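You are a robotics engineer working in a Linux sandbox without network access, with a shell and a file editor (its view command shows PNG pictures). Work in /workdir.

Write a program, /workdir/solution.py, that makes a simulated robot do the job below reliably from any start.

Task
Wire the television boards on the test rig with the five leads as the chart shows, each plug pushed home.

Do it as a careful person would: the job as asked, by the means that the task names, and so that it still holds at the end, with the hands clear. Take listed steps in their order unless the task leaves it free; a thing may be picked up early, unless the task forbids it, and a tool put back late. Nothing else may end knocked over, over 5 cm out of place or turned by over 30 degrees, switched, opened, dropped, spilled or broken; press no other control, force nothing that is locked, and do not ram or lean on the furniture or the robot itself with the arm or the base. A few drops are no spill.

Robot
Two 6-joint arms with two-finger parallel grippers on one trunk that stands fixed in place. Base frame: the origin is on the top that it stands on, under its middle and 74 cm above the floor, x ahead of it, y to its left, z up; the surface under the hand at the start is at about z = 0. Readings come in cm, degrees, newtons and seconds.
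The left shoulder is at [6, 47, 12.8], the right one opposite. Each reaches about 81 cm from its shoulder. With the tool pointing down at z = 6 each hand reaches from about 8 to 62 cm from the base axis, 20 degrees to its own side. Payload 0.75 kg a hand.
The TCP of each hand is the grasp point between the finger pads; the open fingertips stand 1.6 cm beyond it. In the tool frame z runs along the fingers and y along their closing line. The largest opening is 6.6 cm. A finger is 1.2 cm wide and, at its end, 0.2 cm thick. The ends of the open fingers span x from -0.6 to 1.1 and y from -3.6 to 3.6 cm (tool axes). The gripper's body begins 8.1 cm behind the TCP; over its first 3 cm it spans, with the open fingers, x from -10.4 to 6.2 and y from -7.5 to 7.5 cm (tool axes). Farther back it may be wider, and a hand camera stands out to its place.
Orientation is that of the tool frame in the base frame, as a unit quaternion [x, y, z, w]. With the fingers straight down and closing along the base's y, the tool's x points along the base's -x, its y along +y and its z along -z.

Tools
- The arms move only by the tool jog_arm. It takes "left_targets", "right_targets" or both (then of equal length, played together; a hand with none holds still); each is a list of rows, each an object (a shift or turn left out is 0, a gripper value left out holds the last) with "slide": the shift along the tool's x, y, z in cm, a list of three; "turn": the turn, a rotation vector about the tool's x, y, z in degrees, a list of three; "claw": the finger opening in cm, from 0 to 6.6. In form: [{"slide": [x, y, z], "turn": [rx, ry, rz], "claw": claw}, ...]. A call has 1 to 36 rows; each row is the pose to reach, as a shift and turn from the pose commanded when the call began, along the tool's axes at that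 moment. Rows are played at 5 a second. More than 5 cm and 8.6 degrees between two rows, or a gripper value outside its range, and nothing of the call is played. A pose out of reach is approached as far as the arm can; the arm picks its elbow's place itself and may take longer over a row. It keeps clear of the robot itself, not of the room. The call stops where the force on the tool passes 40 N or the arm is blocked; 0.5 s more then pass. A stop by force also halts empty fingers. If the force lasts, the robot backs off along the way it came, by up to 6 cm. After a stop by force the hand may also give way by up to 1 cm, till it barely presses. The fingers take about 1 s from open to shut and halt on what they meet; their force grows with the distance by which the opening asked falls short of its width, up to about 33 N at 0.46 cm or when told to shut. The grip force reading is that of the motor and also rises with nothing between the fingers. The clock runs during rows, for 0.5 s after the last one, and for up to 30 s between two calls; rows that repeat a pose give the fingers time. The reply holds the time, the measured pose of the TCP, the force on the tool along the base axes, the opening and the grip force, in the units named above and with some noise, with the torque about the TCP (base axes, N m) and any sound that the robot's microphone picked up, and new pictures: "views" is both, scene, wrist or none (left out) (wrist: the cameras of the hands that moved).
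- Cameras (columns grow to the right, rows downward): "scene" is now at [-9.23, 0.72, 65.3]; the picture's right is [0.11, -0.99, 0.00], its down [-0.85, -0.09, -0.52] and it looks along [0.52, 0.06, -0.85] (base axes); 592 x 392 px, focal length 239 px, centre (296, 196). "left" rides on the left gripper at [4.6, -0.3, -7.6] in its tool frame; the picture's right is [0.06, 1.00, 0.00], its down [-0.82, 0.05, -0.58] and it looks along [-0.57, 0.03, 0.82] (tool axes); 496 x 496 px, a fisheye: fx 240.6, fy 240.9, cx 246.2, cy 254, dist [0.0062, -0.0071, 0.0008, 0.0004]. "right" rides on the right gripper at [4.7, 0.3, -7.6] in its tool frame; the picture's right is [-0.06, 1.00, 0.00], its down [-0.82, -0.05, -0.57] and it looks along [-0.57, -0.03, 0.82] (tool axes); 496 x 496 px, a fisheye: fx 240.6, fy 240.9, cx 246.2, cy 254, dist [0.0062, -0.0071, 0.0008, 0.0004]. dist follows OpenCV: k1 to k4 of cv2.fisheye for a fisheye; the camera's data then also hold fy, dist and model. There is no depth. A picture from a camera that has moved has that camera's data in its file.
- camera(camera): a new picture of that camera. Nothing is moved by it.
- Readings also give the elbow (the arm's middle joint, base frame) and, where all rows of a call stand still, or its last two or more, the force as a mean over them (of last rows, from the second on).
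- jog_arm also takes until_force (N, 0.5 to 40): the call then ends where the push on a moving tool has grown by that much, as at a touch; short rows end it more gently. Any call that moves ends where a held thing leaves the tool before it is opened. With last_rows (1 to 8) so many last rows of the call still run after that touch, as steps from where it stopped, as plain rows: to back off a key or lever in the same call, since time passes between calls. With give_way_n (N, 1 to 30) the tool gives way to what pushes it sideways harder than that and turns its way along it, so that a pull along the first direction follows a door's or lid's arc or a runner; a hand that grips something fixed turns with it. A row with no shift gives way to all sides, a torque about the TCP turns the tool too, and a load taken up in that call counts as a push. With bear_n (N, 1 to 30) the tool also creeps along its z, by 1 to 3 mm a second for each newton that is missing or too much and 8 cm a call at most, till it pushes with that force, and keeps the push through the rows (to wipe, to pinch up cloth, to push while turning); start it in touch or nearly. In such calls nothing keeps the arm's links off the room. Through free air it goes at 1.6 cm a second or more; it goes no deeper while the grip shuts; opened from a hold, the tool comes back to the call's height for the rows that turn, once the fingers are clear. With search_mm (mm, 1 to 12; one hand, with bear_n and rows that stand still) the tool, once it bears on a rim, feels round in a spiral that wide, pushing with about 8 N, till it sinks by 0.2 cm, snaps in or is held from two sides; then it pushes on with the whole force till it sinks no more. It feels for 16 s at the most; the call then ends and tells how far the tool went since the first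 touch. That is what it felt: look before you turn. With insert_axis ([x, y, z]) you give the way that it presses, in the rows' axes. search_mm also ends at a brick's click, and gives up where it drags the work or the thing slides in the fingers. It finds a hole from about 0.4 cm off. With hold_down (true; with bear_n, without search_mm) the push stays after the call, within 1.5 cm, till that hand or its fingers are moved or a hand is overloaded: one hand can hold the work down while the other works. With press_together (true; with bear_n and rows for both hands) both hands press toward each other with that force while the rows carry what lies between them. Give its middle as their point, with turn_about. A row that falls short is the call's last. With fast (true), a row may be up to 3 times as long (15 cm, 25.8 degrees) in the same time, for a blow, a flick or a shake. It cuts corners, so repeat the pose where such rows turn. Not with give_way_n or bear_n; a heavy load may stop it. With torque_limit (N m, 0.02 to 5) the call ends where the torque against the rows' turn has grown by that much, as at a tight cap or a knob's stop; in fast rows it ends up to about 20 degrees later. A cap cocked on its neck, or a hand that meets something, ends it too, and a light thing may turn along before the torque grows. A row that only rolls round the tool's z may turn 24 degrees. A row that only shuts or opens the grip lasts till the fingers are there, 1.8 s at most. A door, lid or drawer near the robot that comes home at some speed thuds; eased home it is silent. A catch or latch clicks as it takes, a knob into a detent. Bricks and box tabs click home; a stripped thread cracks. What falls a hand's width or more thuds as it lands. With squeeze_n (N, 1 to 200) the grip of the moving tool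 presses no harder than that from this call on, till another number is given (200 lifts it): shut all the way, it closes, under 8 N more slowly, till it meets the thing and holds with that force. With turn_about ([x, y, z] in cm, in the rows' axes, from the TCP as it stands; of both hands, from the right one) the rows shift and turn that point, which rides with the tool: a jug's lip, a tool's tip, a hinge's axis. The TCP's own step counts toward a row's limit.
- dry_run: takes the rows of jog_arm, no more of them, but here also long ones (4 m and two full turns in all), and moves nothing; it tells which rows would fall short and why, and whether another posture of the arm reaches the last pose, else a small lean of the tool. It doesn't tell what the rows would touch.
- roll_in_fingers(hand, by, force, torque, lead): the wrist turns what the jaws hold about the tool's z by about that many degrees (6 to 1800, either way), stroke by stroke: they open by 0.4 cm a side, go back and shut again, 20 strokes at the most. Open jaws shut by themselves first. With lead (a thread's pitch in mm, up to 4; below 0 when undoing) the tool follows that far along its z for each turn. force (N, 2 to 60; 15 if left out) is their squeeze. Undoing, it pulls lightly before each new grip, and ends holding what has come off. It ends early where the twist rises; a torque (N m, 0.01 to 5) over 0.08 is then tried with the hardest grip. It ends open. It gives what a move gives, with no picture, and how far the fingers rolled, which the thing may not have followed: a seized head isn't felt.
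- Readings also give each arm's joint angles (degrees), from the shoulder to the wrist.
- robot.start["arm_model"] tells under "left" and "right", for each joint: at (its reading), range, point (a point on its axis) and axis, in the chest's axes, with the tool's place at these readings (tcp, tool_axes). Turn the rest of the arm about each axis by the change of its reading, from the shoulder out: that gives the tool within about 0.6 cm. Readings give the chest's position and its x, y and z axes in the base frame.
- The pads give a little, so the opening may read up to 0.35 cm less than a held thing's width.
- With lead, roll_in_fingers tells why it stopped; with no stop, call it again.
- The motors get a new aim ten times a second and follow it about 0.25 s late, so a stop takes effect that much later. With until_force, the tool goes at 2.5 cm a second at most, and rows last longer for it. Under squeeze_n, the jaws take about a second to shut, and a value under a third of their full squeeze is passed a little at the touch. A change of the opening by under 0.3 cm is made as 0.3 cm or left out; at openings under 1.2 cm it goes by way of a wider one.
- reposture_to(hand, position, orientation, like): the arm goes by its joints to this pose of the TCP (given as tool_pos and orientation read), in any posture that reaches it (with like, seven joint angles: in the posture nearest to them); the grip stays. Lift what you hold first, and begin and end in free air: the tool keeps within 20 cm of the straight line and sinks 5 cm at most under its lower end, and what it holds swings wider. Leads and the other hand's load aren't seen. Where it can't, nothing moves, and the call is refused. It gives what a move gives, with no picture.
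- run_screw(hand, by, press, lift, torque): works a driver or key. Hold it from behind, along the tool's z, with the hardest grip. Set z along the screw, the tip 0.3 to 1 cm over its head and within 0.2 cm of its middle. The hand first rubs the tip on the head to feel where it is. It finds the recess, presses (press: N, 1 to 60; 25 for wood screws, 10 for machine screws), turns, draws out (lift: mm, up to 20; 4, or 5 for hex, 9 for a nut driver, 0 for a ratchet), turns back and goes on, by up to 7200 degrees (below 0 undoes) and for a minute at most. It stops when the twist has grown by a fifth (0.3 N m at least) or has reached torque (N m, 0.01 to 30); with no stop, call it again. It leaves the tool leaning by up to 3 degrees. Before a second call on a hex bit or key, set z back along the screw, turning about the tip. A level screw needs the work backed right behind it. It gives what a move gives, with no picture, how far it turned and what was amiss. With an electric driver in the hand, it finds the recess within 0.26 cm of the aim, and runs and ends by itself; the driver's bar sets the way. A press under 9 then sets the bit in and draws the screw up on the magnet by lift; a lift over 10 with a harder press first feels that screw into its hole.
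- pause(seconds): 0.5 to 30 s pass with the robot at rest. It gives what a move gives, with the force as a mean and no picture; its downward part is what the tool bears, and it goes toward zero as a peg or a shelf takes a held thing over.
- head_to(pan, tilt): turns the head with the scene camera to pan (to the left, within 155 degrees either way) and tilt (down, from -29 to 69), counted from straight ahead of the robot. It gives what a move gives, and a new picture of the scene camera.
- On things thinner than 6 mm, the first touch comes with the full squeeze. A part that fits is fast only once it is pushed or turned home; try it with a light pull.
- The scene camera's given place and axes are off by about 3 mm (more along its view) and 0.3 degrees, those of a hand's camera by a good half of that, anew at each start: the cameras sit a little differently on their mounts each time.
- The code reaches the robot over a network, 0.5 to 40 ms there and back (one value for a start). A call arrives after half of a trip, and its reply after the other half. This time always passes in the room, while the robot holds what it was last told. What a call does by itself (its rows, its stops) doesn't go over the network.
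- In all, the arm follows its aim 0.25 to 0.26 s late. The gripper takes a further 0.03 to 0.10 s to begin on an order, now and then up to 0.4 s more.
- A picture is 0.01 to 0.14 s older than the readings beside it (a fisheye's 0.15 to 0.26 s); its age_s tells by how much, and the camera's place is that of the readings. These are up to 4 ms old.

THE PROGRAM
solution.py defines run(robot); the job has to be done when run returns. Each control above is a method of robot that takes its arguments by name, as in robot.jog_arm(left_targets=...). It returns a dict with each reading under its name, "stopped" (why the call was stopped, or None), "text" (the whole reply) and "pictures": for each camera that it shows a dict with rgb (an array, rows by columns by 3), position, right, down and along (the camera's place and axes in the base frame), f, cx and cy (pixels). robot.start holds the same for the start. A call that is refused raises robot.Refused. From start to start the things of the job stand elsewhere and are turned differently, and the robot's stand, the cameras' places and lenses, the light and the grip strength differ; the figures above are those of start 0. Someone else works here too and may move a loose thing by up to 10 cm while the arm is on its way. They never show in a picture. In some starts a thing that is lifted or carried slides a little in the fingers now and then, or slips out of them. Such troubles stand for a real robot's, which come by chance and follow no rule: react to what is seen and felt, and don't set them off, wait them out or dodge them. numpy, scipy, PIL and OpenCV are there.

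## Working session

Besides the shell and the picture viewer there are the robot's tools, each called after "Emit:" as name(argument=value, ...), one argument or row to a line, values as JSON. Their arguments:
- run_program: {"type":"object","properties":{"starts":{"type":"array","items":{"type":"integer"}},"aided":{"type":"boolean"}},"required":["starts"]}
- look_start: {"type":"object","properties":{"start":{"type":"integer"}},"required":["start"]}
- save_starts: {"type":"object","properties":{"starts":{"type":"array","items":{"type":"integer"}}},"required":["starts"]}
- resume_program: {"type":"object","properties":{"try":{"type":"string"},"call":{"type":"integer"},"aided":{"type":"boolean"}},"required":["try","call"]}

Start 0 reads:
time: 0.0
left_tool_pos: [35.26, 22.42, 23.29]
left_orientation: [0.002, 1.0, 0.005, -0.005]
left_force: [-0.2, -1.1, -0.4]
left_wrist_torque: [0.01, -0.01, 0.01]
left_width: 6.6
left_grasp_force: 0.0
left_joint angles: [40.1, 4.9, 0.0, 83.0, 0.0, 92.9, 39.8]
left_elbow: [12.5, 41.5, 42.21]
right_tool_pos: [34.67, -6.69, 23.14]
right_orientation: [-0.002, 1.0, -0.007, -0.004]
right_force: [0.3, -0.3, -0.3]
right_wrist_torque: [0.01, 0.0, -0.02]
right_width: 6.6
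right_grasp_force: 0.0
right_joint angles: [54.6, 31.8, 0.0, 42.8, 0.0, 106.4, 54.3]
right_elbow: [18.09, -29.99, 35.21]
chest position: [-0.01, -0.01, 12.81]
chest axes: [[1.0, -0.0002, 0.0], [0.0002, 1.0, 0.0], [0.0, 0.0, 1.0]]
head pan, tilt: [6.1, 58.7]
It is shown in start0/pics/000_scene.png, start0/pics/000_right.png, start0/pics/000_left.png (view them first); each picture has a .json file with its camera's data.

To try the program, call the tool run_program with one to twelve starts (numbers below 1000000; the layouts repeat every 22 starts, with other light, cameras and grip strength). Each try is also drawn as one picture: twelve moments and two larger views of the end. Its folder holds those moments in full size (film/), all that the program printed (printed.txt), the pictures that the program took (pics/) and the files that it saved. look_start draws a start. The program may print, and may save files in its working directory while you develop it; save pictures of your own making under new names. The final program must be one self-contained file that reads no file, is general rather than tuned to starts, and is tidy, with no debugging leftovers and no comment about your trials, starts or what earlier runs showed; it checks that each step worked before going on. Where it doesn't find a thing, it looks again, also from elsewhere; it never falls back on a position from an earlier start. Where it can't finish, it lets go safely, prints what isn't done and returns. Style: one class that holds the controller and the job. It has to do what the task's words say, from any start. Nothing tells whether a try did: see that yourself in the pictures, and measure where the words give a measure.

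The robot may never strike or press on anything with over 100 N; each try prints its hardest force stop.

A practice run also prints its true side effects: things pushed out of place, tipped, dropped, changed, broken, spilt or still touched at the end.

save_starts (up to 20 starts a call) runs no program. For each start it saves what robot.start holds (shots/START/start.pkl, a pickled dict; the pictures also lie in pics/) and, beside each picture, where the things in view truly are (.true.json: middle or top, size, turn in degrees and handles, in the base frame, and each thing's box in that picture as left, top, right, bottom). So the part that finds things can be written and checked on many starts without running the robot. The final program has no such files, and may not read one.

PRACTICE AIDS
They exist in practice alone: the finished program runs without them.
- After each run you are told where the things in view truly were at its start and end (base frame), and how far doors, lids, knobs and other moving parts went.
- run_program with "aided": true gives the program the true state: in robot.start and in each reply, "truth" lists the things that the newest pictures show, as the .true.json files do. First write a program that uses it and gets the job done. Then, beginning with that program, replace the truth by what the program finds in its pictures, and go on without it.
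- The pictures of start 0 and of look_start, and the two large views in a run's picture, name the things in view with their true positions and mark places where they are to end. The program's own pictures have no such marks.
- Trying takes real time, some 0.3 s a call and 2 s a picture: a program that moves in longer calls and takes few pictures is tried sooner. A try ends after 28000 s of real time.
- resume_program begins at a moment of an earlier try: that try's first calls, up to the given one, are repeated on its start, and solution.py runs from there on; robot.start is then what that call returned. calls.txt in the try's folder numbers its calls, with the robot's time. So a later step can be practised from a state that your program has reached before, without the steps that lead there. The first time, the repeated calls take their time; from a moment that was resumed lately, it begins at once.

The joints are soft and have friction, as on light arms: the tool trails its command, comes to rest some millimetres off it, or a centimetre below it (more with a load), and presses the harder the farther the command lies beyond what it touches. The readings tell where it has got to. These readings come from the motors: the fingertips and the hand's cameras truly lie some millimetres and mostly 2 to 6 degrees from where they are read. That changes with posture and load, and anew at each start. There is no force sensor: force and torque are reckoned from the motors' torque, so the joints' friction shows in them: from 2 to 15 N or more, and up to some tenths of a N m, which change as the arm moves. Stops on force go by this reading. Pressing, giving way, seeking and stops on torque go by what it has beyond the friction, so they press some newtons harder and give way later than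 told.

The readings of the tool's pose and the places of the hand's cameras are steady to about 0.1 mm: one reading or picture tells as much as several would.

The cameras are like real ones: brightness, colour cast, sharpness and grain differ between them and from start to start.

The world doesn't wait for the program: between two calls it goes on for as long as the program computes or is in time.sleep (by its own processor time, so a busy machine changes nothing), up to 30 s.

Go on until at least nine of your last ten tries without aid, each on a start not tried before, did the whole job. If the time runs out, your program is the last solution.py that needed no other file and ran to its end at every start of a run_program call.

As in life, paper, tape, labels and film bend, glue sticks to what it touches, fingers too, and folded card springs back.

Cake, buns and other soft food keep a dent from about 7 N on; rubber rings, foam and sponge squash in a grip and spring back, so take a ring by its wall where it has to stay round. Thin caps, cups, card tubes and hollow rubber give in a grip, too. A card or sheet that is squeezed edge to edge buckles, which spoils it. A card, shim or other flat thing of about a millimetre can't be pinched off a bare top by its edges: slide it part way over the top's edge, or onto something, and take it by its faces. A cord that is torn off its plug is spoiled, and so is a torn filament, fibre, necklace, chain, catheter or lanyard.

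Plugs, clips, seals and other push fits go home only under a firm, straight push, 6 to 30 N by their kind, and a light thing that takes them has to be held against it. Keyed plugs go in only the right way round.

```bash
cd /workdir; ls -laR . | head -50; cat start0/pics/*.json; nproc; free -g; python3 -c "import numpy, scipy, cv2, PIL, sys; print(sys.version, numpy.__version__, scipy.__version__, cv2.__version__, PIL.__version__)"
```

```text
.:
total 16
drwxr-xr-x  4 agent agent 4096 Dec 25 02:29 .
drwxr-xr-x 22 root  root  4096 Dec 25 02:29 ..
drwxr-xr-x  2 agent agent 4096 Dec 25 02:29 pics
drwxr-xr-x  3 agent agent 4096 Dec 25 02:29 start0

./pics:
total 8
drwxr-xr-x 2 agent agent 4096 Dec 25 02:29 .
drwxr-xr-x 4 agent agent 4096 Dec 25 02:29 ..

./start0:
total 12
drwxr-xr-x 3 agent agent 4096 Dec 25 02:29 .
drwxr-xr-x 4 agent agent 4096 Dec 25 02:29 ..
drwxr-xr-x 2 agent agent 4096 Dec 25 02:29 pics

./start0/pics:
total 1044
drwxr-xr-x 2 agent agent   4096 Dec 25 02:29 .
drwxr-xr-x 3 agent agent   4096 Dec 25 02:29 ..
-rw-r--r-- 1 agent agent    270 Jan  1  1970 000_left.json
-rw-r--r-- 1 agent agent 394803 Jan  1  1970 000_left.png
-rw-r--r-- 1 agent agent    273 Jan  1  1970 000_right.json
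-rw-r--r-- 1 agent agent 322226 Jan  1  1970 000_right.png
-rw-r--r-- 1 agent agent    193 Jan  1  1970 000_scene.json
-rw-r--r-- 1 agent agent 326933 Jan  1  1970 000_scene.png
{"position": [30.68, 22.04, 30.93], "right": [-0.0547, 0.9985, 0.0095], "down": [0.8235, 0.0398, 0.566], "along": [0.5647, 0.0388, -0.8244], "f": 240.6, "cx": 246.2, "cy": 254.0, "fy": 240.9, "dist": [0.0062, -0.0071, 0.0008, 0.0004], "model": "fisheye", "age_s": 0.233}{"position": [30.03, -6.14, 30.79], "right": [0.0577, 0.9982, -0.0156], "down": [0.8226, -0.0386, 0.5675], "along": [0.5659, -0.0456, -0.8233], "f": 240.6, "cx": 246.2, "cy": 254.0, "fy": 240.9, "dist": [0.0062, -0.0071, 0.0008, 0.0004], "model": "fisheye", "age_s": 0.217}{"position": [-9.23, 0.72, 65.3], "right": [0.1063, -0.9943, 0.0], "down": [-0.8498, -0.0909, -0.5193], "along": [0.5163, 0.0552, -0.8546], "f": 239.3, "cx": 296.0, "cy": 196.0, "age_s": 0.046}2
               total        used        free      shared  buff/cache   available
Mem:               3           0           3           0           0           3
Swap:              0           0           0
3.13.15 (main, Aug  5 2026, 12:25:43) [GCC 15.3.0] 2.3.5 1.16.1 4.12.0 12.3.0
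```

View /workdir/start0/pics/000_scene.png

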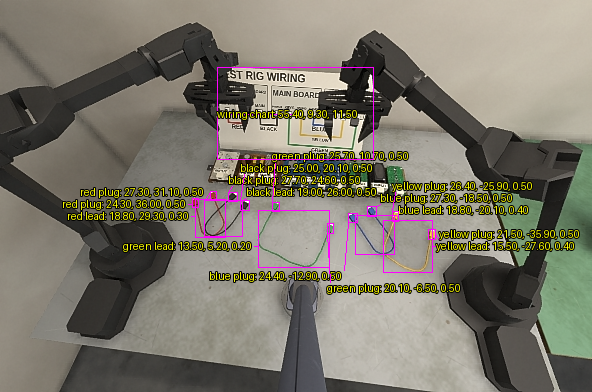

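View /workdir/start0/pics/000_right.png

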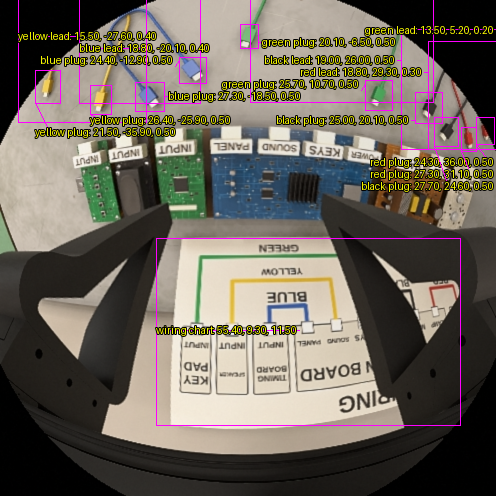

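View /workdir/start0/pics/000_left.png

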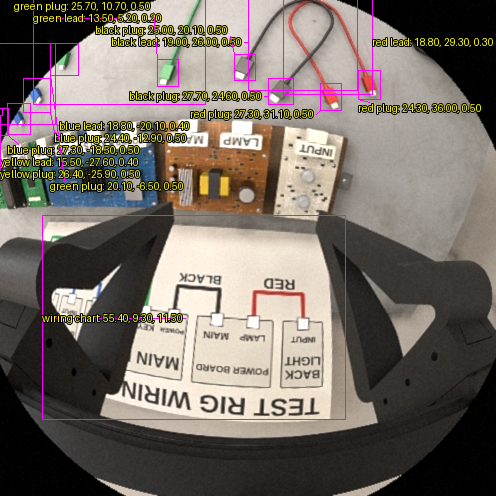

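Emit:
save_starts(
  starts=[0,1,2,3,4,5,6,7,8,9,10,11,12,13,14,15,16,17,18,19],
)

```text
shots/0: start.pkl, pics/000_scene.true.json, pics/000_right.true.json, pics/000_left.true.json
shots/1: start.pkl, pics/000_scene.true.json, pics/000_right.true.json, pics/000_left.true.json
shots/2: start.pkl, pics/000_scene.true.json, pics/000_right.true.json, pics/000_left.true.json
shots/3: start.pkl, pics/000_scene.true.json, pics/000_right.true.json, pics/000_left.true.json
shots/4: start.pkl, pics/000_scene.true.json, pics/000_right.true.json, pics/000_left.true.json
shots/5: start.pkl, pics/000_scene.true.json, pics/000_right.true.json, pics/000_left.true.json
shots/6: start.pkl, pics/000_scene.true.json, pics/000_right.true.json, pics/000_left.true.json
shots/7: start.pkl, pics/000_scene.true.json, pics/000_right.true.json, pics/000_left.true.json
shots/8: start.pkl, pics/000_scene.true.json, pics/000_right.true.json, pics/000_left.true.json
shots/9: start.pkl, pics/000_scene.true.json, pics/000_right.true.json, pics/000_left.true.json
shots/10: start.pkl, pics/000_scene.true.json, pics/000_right.true.json, pics/000_left.true.json
shots/11: start.pkl, pics/000_scene.true.json, pics/000_right.true.json, pics/000_left.true.json
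shots/12: start.pkl, pics/000_scene.true.json, pics/000_right.true.json, pics/000_left.true.json
shots/13: start.pkl, pics/000_scene.true.json, pics/000_right.true.json, pics/000_left.true.json
shots/14: start.pkl, pics/000_scene.true.json, pics/000_right.true.json, pics/000_left.true.json
shots/15: start.pkl, pics/000_scene.true.json, pics/000_right.true.json, pics/000_left.true.json
shots/16: start.pkl, pics/000_scene.true.json, pics/000_right.true.json, pics/000_left.true.json
shots/17: start.pkl, pics/000_scene.true.json, pics/000_right.true.json, pics/000_left.true.json
shots/18: start.pkl, pics/000_scene.true.json, pics/000_right.true.json, pics/000_left.true.json
shots/19: start.pkl, pics/000_scene.true.json, pics/000_right.true.json, pics/000_left.true.json
```

Emit:
look_start(
  start=1,
)

```text
time: 0.0
left_tool_pos: [36.83, 29.3, 26.08]
left_orientation: [0.002, 1.0, 0.004, -0.006]
left_force: [-0.3, -0.4, 0.5]
left_wrist_torque: [0.0, 0.01, 0.0]
left_width: 6.61
left_grasp_force: 0.0
left_joint angles: [29.8, 0.1, 0.0, 83.7, 0.0, 97.1, 29.6]
left_elbow: [11.2, 43.98, 42.79]
right_tool_pos: [34.52, -7.35, 23.17]
right_orientation: [-0.001, 1.0, -0.007, -0.005]
right_force: [1.0, 0.0, -0.3]
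right_wrist_torque: [0.02, -0.04, 0.0]
right_width: 6.61
right_grasp_force: 0.1
right_joint angles: [54.2, 29.8, 0.0, 46.2, 0.0, 105.0, 54.1]
right_elbow: [17.69, -30.69, 35.89]
chest position: [0.01, -0.01, 12.81]
chest axes: [[1.0, 0.0, 0.0], [0.0, 1.0, 0.0], [0.0, 0.0, 1.0]]
head pan, tilt: [11.1, 53.5]
pictures: runs/002_start1/pics/000_scene.png, runs/002_start1/pics/000_right.png, runs/002_start1/pics/000_left.png
```

```bash
cd /workdir; ls -R shots/0 runs; python3 -c "
import pickle, pprint
s=pickle.load(open('shots/0/start.pkl','rb'))
for k,v in s.items():
    if k=='pictures':
        for c,p in v.items():
            print(c,{a:(b.shape if hasattr(b,'shape') else b) for a,b in p.items()})
    else:
        print(k); pprint.pprint(v,width=200)
"; cat shots/0/pics/000_scene.true.json
```

```text
runs:
002_start1

runs/002_start1:
pics

runs/002_start1/pics:
000_left.json
000_left.png
000_right.json
000_right.png
000_scene.json
000_scene.png

shots/0:
pics
start.pkl

shots/0/pics:
000_left.json
000_left.png
000_left.true.json
000_right.json
000_right.png
000_right.true.json
000_scene.json
000_scene.png
000_scene.true.json
stopped
None
text
('time: 0.0\n'
 'left_tool_pos: [35.26, 22.42, 23.29]\n'
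 'left_orientation: [0.002, 1.0, 0.005, -0.005]\n'
 'left_force: [-0.2, -1.1, -0.4]\n'
 'left_wrist_torque: [0.01, -0.01, 0.01]\n'
 'left_width: 6.6\n'
 'left_grasp_force: 0.0\n'
 'left_joint angles: [40.1, 4.9, 0.0, 83.0, 0.0, 92.9, 39.8]\n'
 'left_elbow: [12.5, 41.5, 42.21]\n'
 'right_tool_pos: [34.67, -6.69, 23.14]\n'
 'right_orientation: [-0.002, 1.0, -0.007, -0.004]\n'
 'right_force: [0.3, -0.3, -0.3]\n'
 'right_wrist_torque: [0.01, 0.0, -0.02]\n'
 'right_width: 6.6\n'
 'right_grasp_force: 0.0\n'
 'right_joint angles: [54.6, 31.8, 0.0, 42.8, 0.0, 106.4, 54.3]\n'
 'right_elbow: [18.09, -29.99, 35.21]\n'
 'chest position: [-0.01, -0.01, 12.81]\n'
 'chest axes: [[1.0, -0.0002, 0.0], [0.0002, 1.0, 0.0], [0.0, 0.0, 1.0]]\n'
 'head pan, tilt: [6.1, 58.7]')
time
0.0
left_tool_pos
[35.26, 22.42, 23.29]
left_orientation
[0.002, 1.0, 0.005, -0.005]
left_force
[-0.2, -1.1, -0.4]
left_wrist_torque
[0.01, -0.01, 0.01]
left_width
6.6
left_grasp_force
0.0
left_joint angles
[40.1, 4.9, 0.0, 83.0, 0.0, 92.9, 39.8]
left_elbow
[12.5, 41.5, 42.21]
right_tool_pos
[34.67, -6.69, 23.14]
right_orientation
[-0.002, 1.0, -0.007, -0.004]
right_force
[0.3, -0.3, -0.3]
right_wrist_torque
[0.01, 0.0, -0.02]
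right_width
6.6
right_grasp_force
0.0
right_joint angles
[54.6, 31.8, 0.0, 42.8, 0.0, 106.4, 54.3]
right_elbow
[18.09, -29.99, 35.21]
chest position
[-0.01, -0.01, 12.81]
chest axes
[[1.0, -0.0002, 0.0], [0.0002, 1.0, 0.0], [0.0, 0.0, 1.0]]
head pan, tilt
[6.1, 58.7]
scene {'position': (3,), 'right': (3,), 'down': (3,), 'along': (3,), 'f': 239.3, 'cx': 296.0, 'cy': 196.0, 'age_s': 0.046, 'rgb': (392, 592, 3)}
right {'position': (3,), 'right': (3,), 'down': (3,), 'along': (3,), 'f': 240.6, 'cx': 246.2, 'cy': 254.0, 'fy': 240.9, 'dist': (4,), 'model': 'fisheye', 'age_s': 0.217, 'rgb': (496, 496, 3)}
left {'position': (3,), 'right': (3,), 'down': (3,), 'along': (3,), 'f': 240.6, 'cx': 246.2, 'cy': 254.0, 'fy': 240.9, 'dist': (4,), 'model': 'fisheye', 'age_s': 0.233, 'rgb': (496, 496, 3)}
arm_model
{'left': {'at': [40.05, 4.91, 0.0, 83.03, -0.02, 92.91, 39.79],
          'axis': [[0.0, 0.0, -1.0], [0.6435, 0.7655, 0.0], [0.0, 0.0, 0.0], [0.6435, 0.7655, 0.0], [-0.765, 0.6431, -0.0359], [0.6435, 0.7655, 0.0003], [0.0111, -0.0098, 0.9999]],
          'point': [[6.0, 47.0, -4.8], [6.0, 47.0, 0.0], [6.0, 47.0, 0.0], [12.51, 41.53, 29.38], [27.81, 28.67, 30.1], [35.46, 22.24, 30.46], [35.34, 22.34, 19.99]],
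          'range': [[-175.0, 175.0], [-104.0, 70.0], [0.0, 0.0], [2.0, 178.0], [-175.0, 175.0], [-105.0, 126.0], [-175.0, 175.0]],
          'slides': [False, False, False, False, False, False, False],
          'tcp': [35.24, 22.43, 10.49],
          'tool_axes': [[-0.9999, 0.0036, 0.0103], [0.0037, 0.9999, 0.0097], [-0.0103, 0.0098, -0.9999]]},
 'right': {'at': [54.59, 31.81, 0.0, 42.8, -0.01, 106.37, 54.35],
           'axis': [[0.0, 0.0, 1.0], [-0.8151, 0.5794, 0.0], [0.0, 0.0, 0.0], [-0.8151, 0.5794, 0.0], [0.5586, 0.7859, 0.2653], [-0.815, 0.5794, -0.0002], [-0.0097, -0.0141, -0.9999]],
           'point': [[6.0, -47.0, -4.8], [6.0, -47.0, 0.0], [6.0, -47.0, 0.0], [18.09, -29.99, 22.36], [29.27, -14.27, 27.66], [34.85, -6.41, 30.32], [34.75, -6.56, 19.85]],
           'range': [[-175.0, 175.0], [-104.0, 70.0], [0.0, 0.0], [2.0, 178.0], [-175.0, 175.0], [-105.0, 126.0], [-175.0, 175.0]],
           'slides': [False, False, False, False, False, False, False],
           'tcp': [34.67, -6.69, 10.35],
           'tool_axes': [[-1.0, -0.0034, 0.009], [-0.0035, 0.9999, -0.014], [-0.0089, -0.0141, -0.9999]]}}
{"time_s": 0.0, "things": [{"name": "red lead", "centre": [18.8, 29.3, 0.3], "corners": [[25.7, 30.1, 0.5], [22.7, 35.1, 0.5], [13.8, 28.9, 0.2], [17.1, 25.1, 0.2]], "top_z": 0.5, "box": [195, 199, 225, 237]}, {"name": "red plug", "centre": [24.3, 36.0, 0.5], "size": [1.4, 1.0, 2.7], "yaw": -60.0, "tilt": 90, "foot_top_z": [0.0, 1.0], "box": [192, 198, 198, 207]}, {"name": "red plug", "centre": [27.3, 31.1, 0.5], "size": [1.4, 1.0, 2.7], "yaw": -58.0, "tilt": 90, "foot_top_z": [0.0, 1.0], "box": [210, 191, 216, 200]}, {"name": "black lead", "centre": [19.0, 26.0, 0.5], "corners": [[26.1, 25.5, 0.6], [16.3, 30.1, 0.7], [14.1, 26.6, 0.6], [23.3, 20.8, 0.5]], "top_z": 0.7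, "box": [204, 200, 242, 236]}, {"name": "black plug", "centre": [27.7, 24.6, 0.5], "size": [1.7, 1.0, 2.7], "yaw": -120.0, "tilt": 87, "foot_top_z": [0.0, 1.1], "box": [228, 192, 237, 201]}, {"name": "black plug", "centre": [25.0, 20.1, 0.5], "size": [1.7, 1.0, 2.7], "yaw": -111.0, "tilt": 90, "foot_top_z": [0.0, 1.0], "box": [240, 200, 249, 210]}, {"name": "blue lead", "centre": [18.8, -20.1, 0.4], "corners": [[25.7, -19.6, 0.5], [22.8, -13.9, 0.5], [13.9, -20.3, 0.6], [16.2, -24.3, 0.4]], "top_z": 0.6, "box": [355, 215, 394, 254]}, {"name": "blue plug", "centre": [24.4, -12.9, 0.5], "size": [1.7, 1.0, 2.7], "yaw": -56.0, "tilt": 90, "foot_top_z": [0.0, 1.0], "box": [348, 213, 357, 222]}, {"name": "blue plug", "centre": [27.3, -18.5, 0.5], "size": [1.7, 1.0, 2.7], "yaw": -56.0, "tilt": 90, "foot_top_z": [0.0, 1.0], "box": [367, 206, 376, 216]}, {"name": "yellow lead", "centre": [15.5, -27.6, 0.4], "corners": [[24.6, -25.2, 0.7], [14.1, -21.9, 0.2], [10.4, -30.8, 0.2], [19.7, -35.2, 0.5]], "top_z": 0.7, "box": [383, 220, 432, 272]}, {"name": "yellow plug", "centre": [26.4, -25.9, 0.5], "size": [1.4, 1.0, 2.7], "yaw": -111.0, "tilt": 86, "foot_top_z": [0.0, 1.1], "box": [392, 211, 398, 221]}, {"name": "yellow plug", "centre": [21.5, -35.9, 0.5], "size": [1.4, 1.0, 2.7], "yaw": -110.0, "tilt": 90, "foot_top_z": [0.0, 1.0], "box": [428, 229, 435, 239]}, {"name": "green lead", "centre": [13.5, 5.2, 0.2], "corners": [[23.9, 11.2, 0.5], [13.3, 13.6, 0.2], [8.5, -1.5, 0.2], [18.4, -5.9, 0.5]], "top_z": 0.5, "box": [258, 210, 329, 267]}, {"name": "green plug", "centre": [25.7, 10.7, 0.5], "size": [1.4, 1.0, 2.7], "yaw": -108.0, "tilt": 90, "foot_top_z": [0.0, 1.0], "box": [272, 202, 279, 211]}, {"name": "green plug", "centre": [20.1, -6.5, 0.5], "size": [1.4, 1.0, 2.7], "yaw":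 -108.0, "tilt": 90, "foot_top_z": [0.0, 1.0], "box": [327, 223, 333, 233]}, {"name": "wiring chart", "centre": [55.4, 9.3, 11.5], "size": [50.0, 16.3, 23.1], "yaw": -89.0, "tilt": 0, "foot_top_z": [0.0, 23.1], "box": [217, 67, 373, 159]}]}
```

View /workdir/runs/002_start1/pics/000_scene.png

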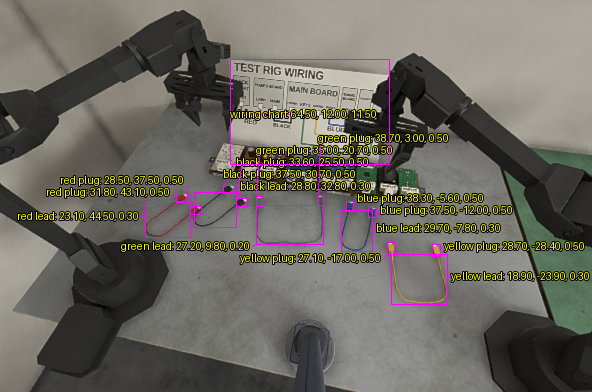

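```bash
cd /workdir; mkdir -p dev/v; cat > dev/mont.py <<'EOF'
import cv2, numpy as np, sys
def mont(ims, cols, scale=1):
    h=max(i.shape[0] for i in ims); w=max(i.shape[1] for i in ims)
    rows=(len(ims)+cols-1)//cols
    M=np.zeros((rows*h,cols*w,3),np.uint8)
    for k,i in enumerate(ims):
        M[(k//cols)*h:(k//cols)*h+i.shape[0],(k%cols)*w:(k%cols)*w+i.shape[1]]=i
    if scale!=1: M=cv2.resize(M,None,fx=scale,fy=scale,interpolation=cv2.INTER_CUBIC)
    return M
EOF
python3 - <<'EOF'
import sys; sys.path.insert(0,'dev')
from mont import *
ims=[cv2.imread(f'shots/{s}/pics/000_scene.png') for s in range(20)]
for k,i in enumerate(ims): cv2.putText(i,str(k),(5,20),0,0.7,(0,0,255),2)
cv2.imwrite('dev/v/a.png',mont(ims[:9],3))
cv2.imwrite('dev/v/b.png',mont(ims[9:18],3))
cv2.imwrite('dev/v/c.png',mont([cv2.rotate(cv2.imread(f'shots/0/pics/000_{c}.png'),cv2.ROTATE_180) for c in ('left','right')],2,1.9))
EOF
```

```text
(no output)
```

View /workdir/dev/v/a.png

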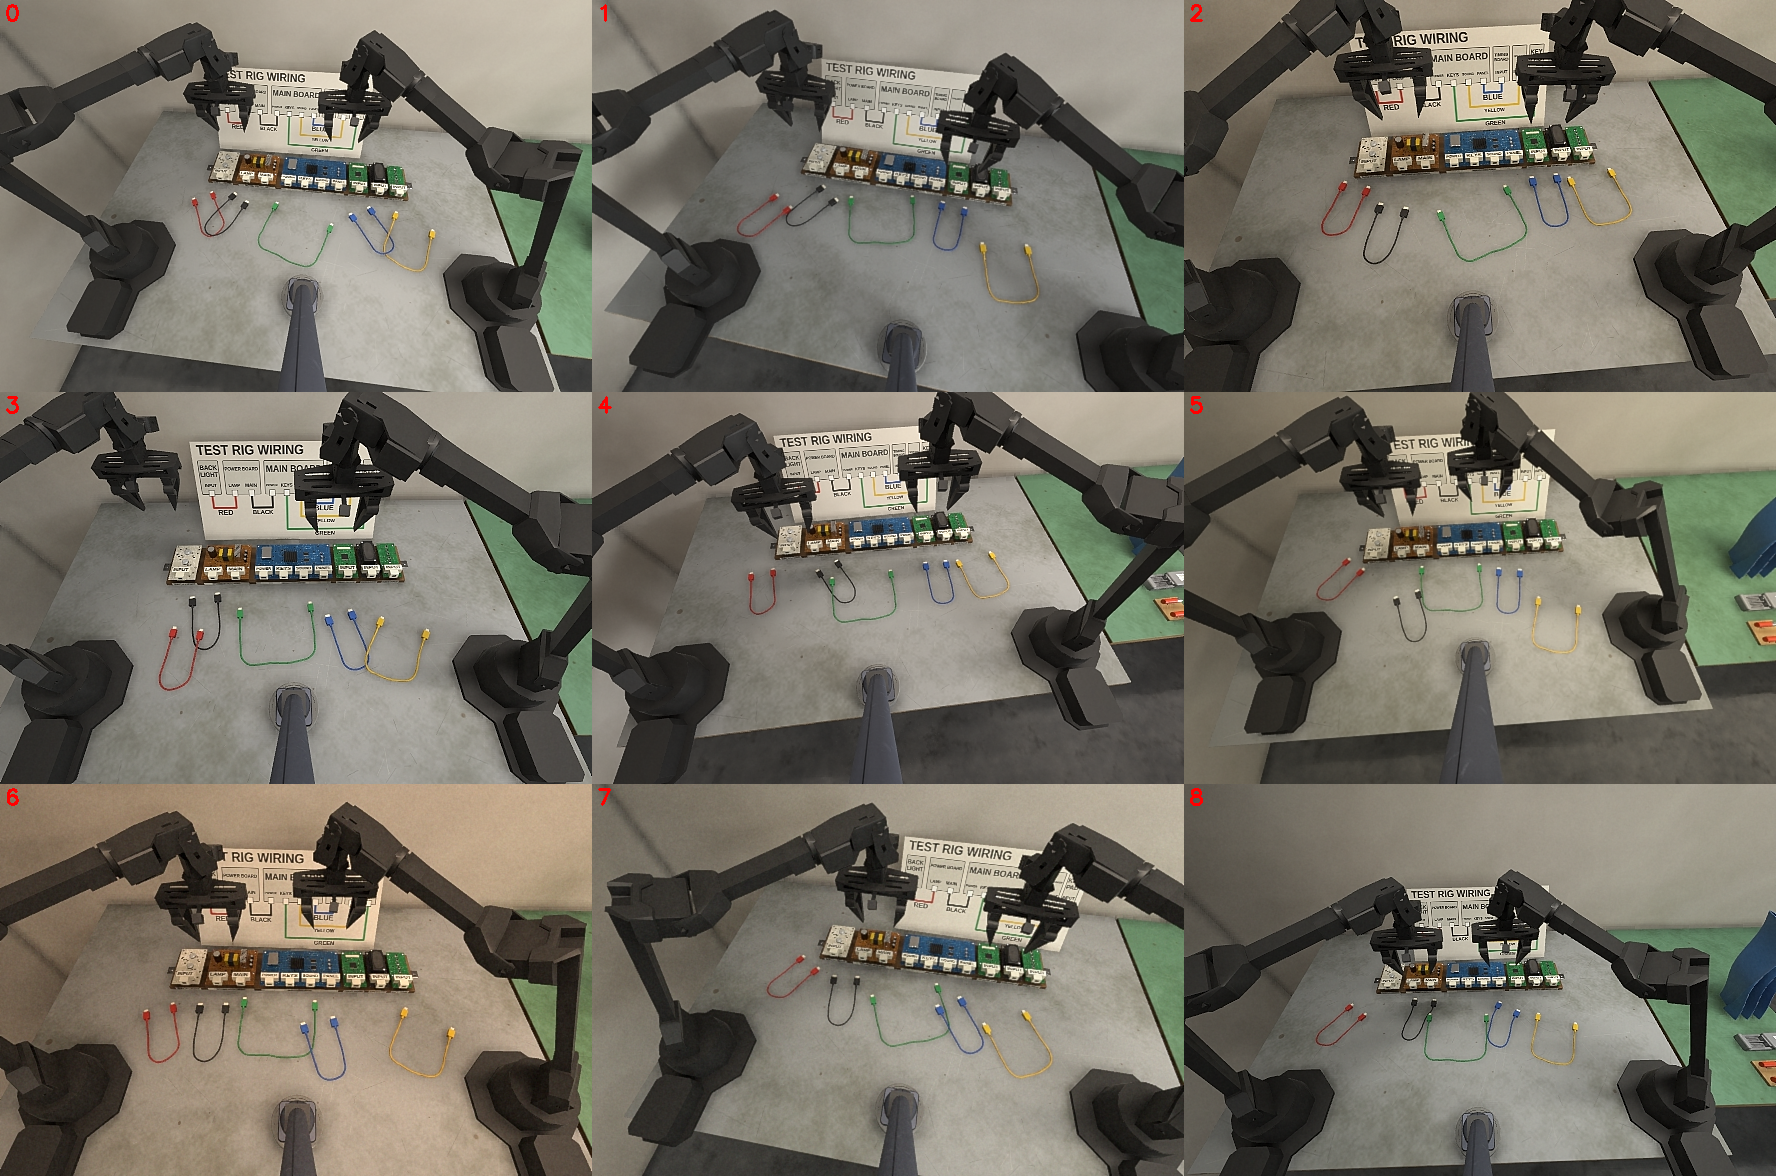

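View /workdir/dev/v/c.png

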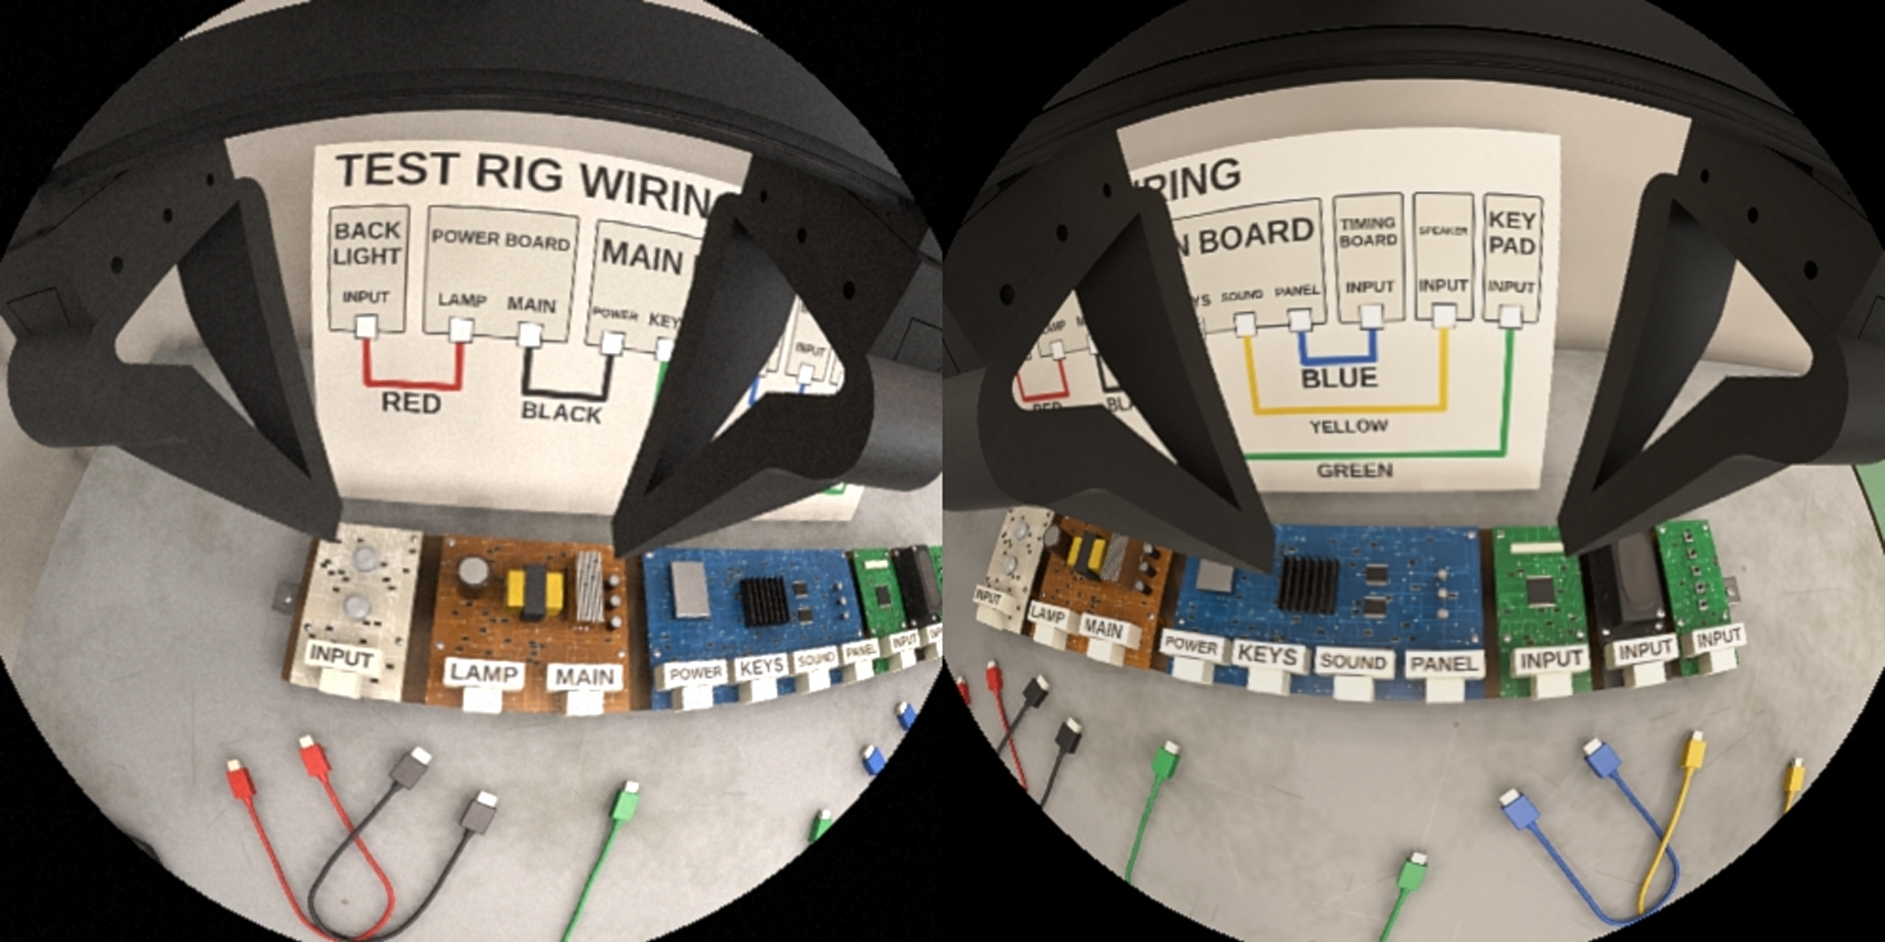

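```bash
cd /workdir; python3 - <<'EOF'
import sys; sys.path.insert(0,'dev')
from mont import *
import json
for name,rng in (('a',range(0,10)),('b',range(10,20))):
    ims=[]
    for s in rng:
        for c in ('left','right'):
            i=cv2.rotate(cv2.imread(f'shots/{s}/pics/000_{c}.png'),cv2.ROTATE_180)[40:440,40:456].copy()
            cv2.putText(i,str(s),(5,20),0,0.7,(0,0,255),2)
            ims.append(i)
    cv2.imwrite(f'dev/v/{name}.png',mont(ims,4))
for s in range(20):
    t=json.load(open(f'shots/{s}/pics/000_scene.true.json'))['things']
    print(s,' '.join(f"{x['name'][:3]}({x['centre'][0]:.0f},{x['centre'][1]:.0f},{x['centre'][2]:.1f}|{x['yaw']+90:.0f},{x['tilt']})" for x in t if 'yaw' in x))
    print('    ',set((x['name'],tuple(x['size'])) for x in t if 'size' in x and 'plug' in x['name'])) if s<3 else None
EOF
```

```text
0 red(24,36,0.5|30,90) red(27,31,0.5|32,90) bla(28,25,0.5|-30,87) bla(25,20,0.5|-21,90) blu(24,-13,0.5|34,90) blu(27,-18,0.5|34,90) yel(26,-26,0.5|-21,86) yel(22,-36,0.5|-20,90) gre(26,11,0.5|-18,90) gre(20,-6,0.5|-18,90) wir(55,9,11.5|1,0)
     {('yellow plug', (1.4, 1.0, 2.7)), ('red plug', (1.4, 1.0, 2.7)), ('blue plug', (1.7, 1.0, 2.7)), ('green plug', (1.4, 1.0, 2.7)), ('black plug', (1.7, 1.0, 2.7))}
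1 red(32,43,0.5|-31,90) red(28,38,0.5|-31,90) bla(38,31,0.5|-37,90) bla(34,26,0.5|-37,90) blu(38,-6,0.5|-7,90) blu(38,-12,0.5|-7,90) yel(27,-17,0.5|8,90) yel(29,-28,0.5|8,90) gre(35,21,0.5|12,90) gre(39,3,0.5|12,90) wir(64,12,11.5|0,0)
     {('yellow plug', (1.4, 1.0, 2.7)), ('red plug', (1.4, 1.0, 2.7)), ('blue plug', (1.7, 1.0, 2.7)), ('green plug', (1.4, 1.0, 2.7)), ('black plug', (1.7, 1.0, 2.7))}
2 red(35,31,0.5|-18,90) red(33,25,0.5|-18,90) bla(28,22,0.5|-15,90) bla(26,15,0.5|-15,90) blu(33,-18,0.5|4,90) blu(33,-24,0.5|4,90) yel(32,-27,0.5|10,90) yel(34,-39,0.5|10,90) gre(24,6,0.5|20,90) gre(30,-10,0.5|20,90) wir(59,1,11.5|1,0)
     {('yellow plug', (1.4, 1.0, 2.7)), ('red plug', (1.4, 1.0, 2.7)), ('blue plug', (1.7, 1.0, 2.7)), ('green plug', (1.4, 1.0, 2.7)), ('black plug', (1.7, 1.0, 2.7))}
3 red(18,29,0.5|-5,90) red(18,23,0.5|-5,88) bla(27,26,0.5|10,90) bla(28,20,0.5|10,90) blu(21,-9,0.5|14,90) blu(22,-15,0.5|15,90) yel(20,-22,0.5|-29,88) yel(17,-32,0.5|-30,90) gre(23,13,0.5|5,90) gre(25,-4,0.5|5,90) wir(56,1,11.5|0,0)
4 red(36,35,0.5|7,90) red(37,29,0.5|7,90) bla(35,15,0.5|28,90) bla(38,9,0.5|28,90) blu(34,-18,0.5|0,90) blu(34,-25,0.5|0,90) yel(34,-28,0.5|10,90) yel(36,-40,0.5|10,90) gre(32,11,0.5|2,87) gre(33,-7,0.5|2,90) wir(66,-1,11.5|1,0)
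5 red(33,39,0.5|-39,90) red(29,34,0.5|-39,90) bla(18,22,0.5|16,90) bla(20,16,0.5|16,90) blu(26,-9,0.5|-8,90) blu(25,-15,0.5|-8,90) yel(15,-19,0.5|-17,90) yel(12,-30,0.5|-17,90) gre(28,15,0.5|-1,90) gre(28,-3,0.5|-1,90) wir(54,-2,11.5|0,0)
6 red(24,38,0.5|19,90) red(26,32,0.5|19,90) bla(26,25,0.5|2,90) bla(26,18,0.5|2,90) blu(21,-1,0.5|16,87) blu(23,-9,0.5|12,90) yel(26,-27,0.5|-27,90) yel(21,-37,0.5|-27,90) gre(28,14,0.5|-2,90) gre(28,-4,0.5|-1,90) wir(55,4,11.5|-1,0)
7 red(36,34,0.5|-31,90) red(33,29,0.5|-31,90) bla(31,23,0.5|6,90) bla(31,16,0.5|6,90) blu(26,-7,0.5|30,87) blu(29,-13,0.5|30,90) yel(23,-19,0.5|27,90) yel(28,-29,0.5|27,90) gre(26,11,0.5|21,90) gre(32,-6,0.5|21,90) wir(60,-16,11.5|-2,0)
8 red(37,41,0.5|-35,90) red(33,36,0.5|-35,90) bla(38,20,0.5|-5,90) bla(38,14,0.5|-5,90) blu(36,-8,0.5|-31,90) blu(33,-13,0.5|-31,90) yel(31,-20,0.5|-20,90) yel(27,-31,0.5|-20,90) gre(32,15,0.5|-2,90) gre(31,-3,0.5|-2,90) wir(66,-2,11.5|1,0)
9 red(33,43,0.5|27,90) red(35,37,0.6|28,86) bla(33,29,0.5|-25,90) bla(31,23,0.5|-24,90) blu(24,-11,0.5|25,90) blu(27,-17,0.5|25,87) yel(30,-23,0.5|-33,90) yel(23,-33,0.5|-33,90) gre(28,12,0.5|-1,90) gre(28,-6,0.5|-1,90) wir(60,4,11.5|0,0)
10 red(15,36,0.5|11,90) red(16,30,0.5|11,88) bla(27,30,0.5|-9,90) bla(26,24,0.5|-9,90) blu(22,-10,0.5|10,90) blu(22,-16,0.6|14,85) yel(22,-22,0.5|-24,90) yel(19,-32,0.5|-20,90) gre(26,13,0.5|-3,90) gre(25,-5,0.5|-3,90) wir(54,2,11.5|0,0)
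11 red(19,28,0.5|8,90) red(20,22,0.5|10,90) bla(25,17,0.5|-18,90) bla(24,10,0.5|-18,90) blu(26,-10,0.5|0,90) blu(26,-16,0.5|0,90) yel(25,-22,0.5|-10,90) yel(23,-34,0.5|-10,90) gre(26,5,0.5|-5,90) gre(25,-13,0.5|-5,90) wir(55,11,11.5|-2,0)
12 red(18,29,0.5|17,90) red(20,23,0.5|17,90) bla(26,28,0.5|-5,90) bla(25,21,0.5|-5,90) blu(27,-12,0.5|-2,90) blu(28,-18,0.5|-2,90) yel(25,-23,0.5|-16,90) yel(22,-34,0.5|-16,90) gre(18,11,0.5|27,90) gre(26,-5,0.5|28,90) wir(55,5,11.5|-2,0)
13 red(32,45,0.5|-31,90) red(29,39,0.5|-31,90) bla(19,29,0.5|7,90) bla(20,23,0.5|7,90) blu(25,-8,0.5|-24,90) blu(22,-14,0.5|-24,90) yel(19,-18,0.5|21,90) yel(24,-29,0.5|21,90) gre(24,17,0.5|-3,90) gre(23,-1,0.5|-3,90) wir(55,5,11.5|3,0)
14 red(26,25,0.5|-6,90) red(26,18,0.5|-6,90) bla(34,18,0.5|18,90) bla(36,12,0.5|18,90) blu(35,-17,0.5|20,90) blu(37,-23,0.5|20,90) yel(32,-23,0.5|1,90) yel(32,-34,0.5|1,90) gre(37,5,0.5|-6,90) gre(35,-13,0.5|-6,90) wir(66,-9,11.5|0,0)
15 red(29,29,0.5|-33,90) red(25,24,0.5|-33,90) bla(34,21,0.5|-1,90) bla(34,15,0.5|-1,90) blu(29,-14,0.5|1,90) blu(29,-20,0.5|1,90) yel(28,-26,0.5|-24,90) yel(24,-37,0.5|-24,90) gre(29,10,0.5|4,90) gre(30,-8,0.5|4,90) wir(59,-2,11.5|-1,0)
16 red(31,32,0.5|-34,90) red(28,26,0.5|-34,90) bla(26,19,0.5|18,90) bla(28,13,0.5|18,90) blu(33,-15,0.5|0,90) blu(33,-21,0.5|0,90) yel(25,-18,0.5|31,87) yel(31,-28,0.5|31,90) gre(32,6,0.5|-17,90) gre(27,-11,0.5|-17,90) wir(61,-2,11.5|1,0)
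17 red(21,19,0.5|10,90) red(20,10,0.5|-4,87) bla(29,14,0.5|-8,90) bla(28,8,0.5|-8,90) blu(30,-19,0.5|-6,90) blu(30,-25,0.5|-7,90) yel(22,-22,0.5|-16,87) yel(19,-33,0.5|-16,90) gre(25,3,0.5|18,90) gre(32,-13,0.5|14,90) wir(60,-7,11.5|-3,0)
18 red(32,34,0.5|-27,90) red(29,28,0.5|-27,90) bla(26,20,0.5|7,90) bla(27,14,0.5|7,90) blu(25,-12,0.5|15,90) blu(26,-18,0.5|15,90) yel(32,-30,0.5|-17,90) yel(28,-41,0.5|-17,90) gre(30,10,0.5|-5,90) gre(28,-8,0.5|-5,90) wir(60,0,11.5|1,0)
19 red(40,37,0.5|-32,90) red(36,31,0.5|-32,90) bla(30,22,0.5|-2,90) bla(30,15,0.5|-2,90) blu(26,-2,0.5|21,88) blu(29,-8,0.5|21,90) yel(33,-20,0.5|24,90) yel(38,-31,0.5|24,90) gre(38,13,0.5|1,90) gre(39,-5,0.5|1,90) wir(64,0,11.5|0,0)
```

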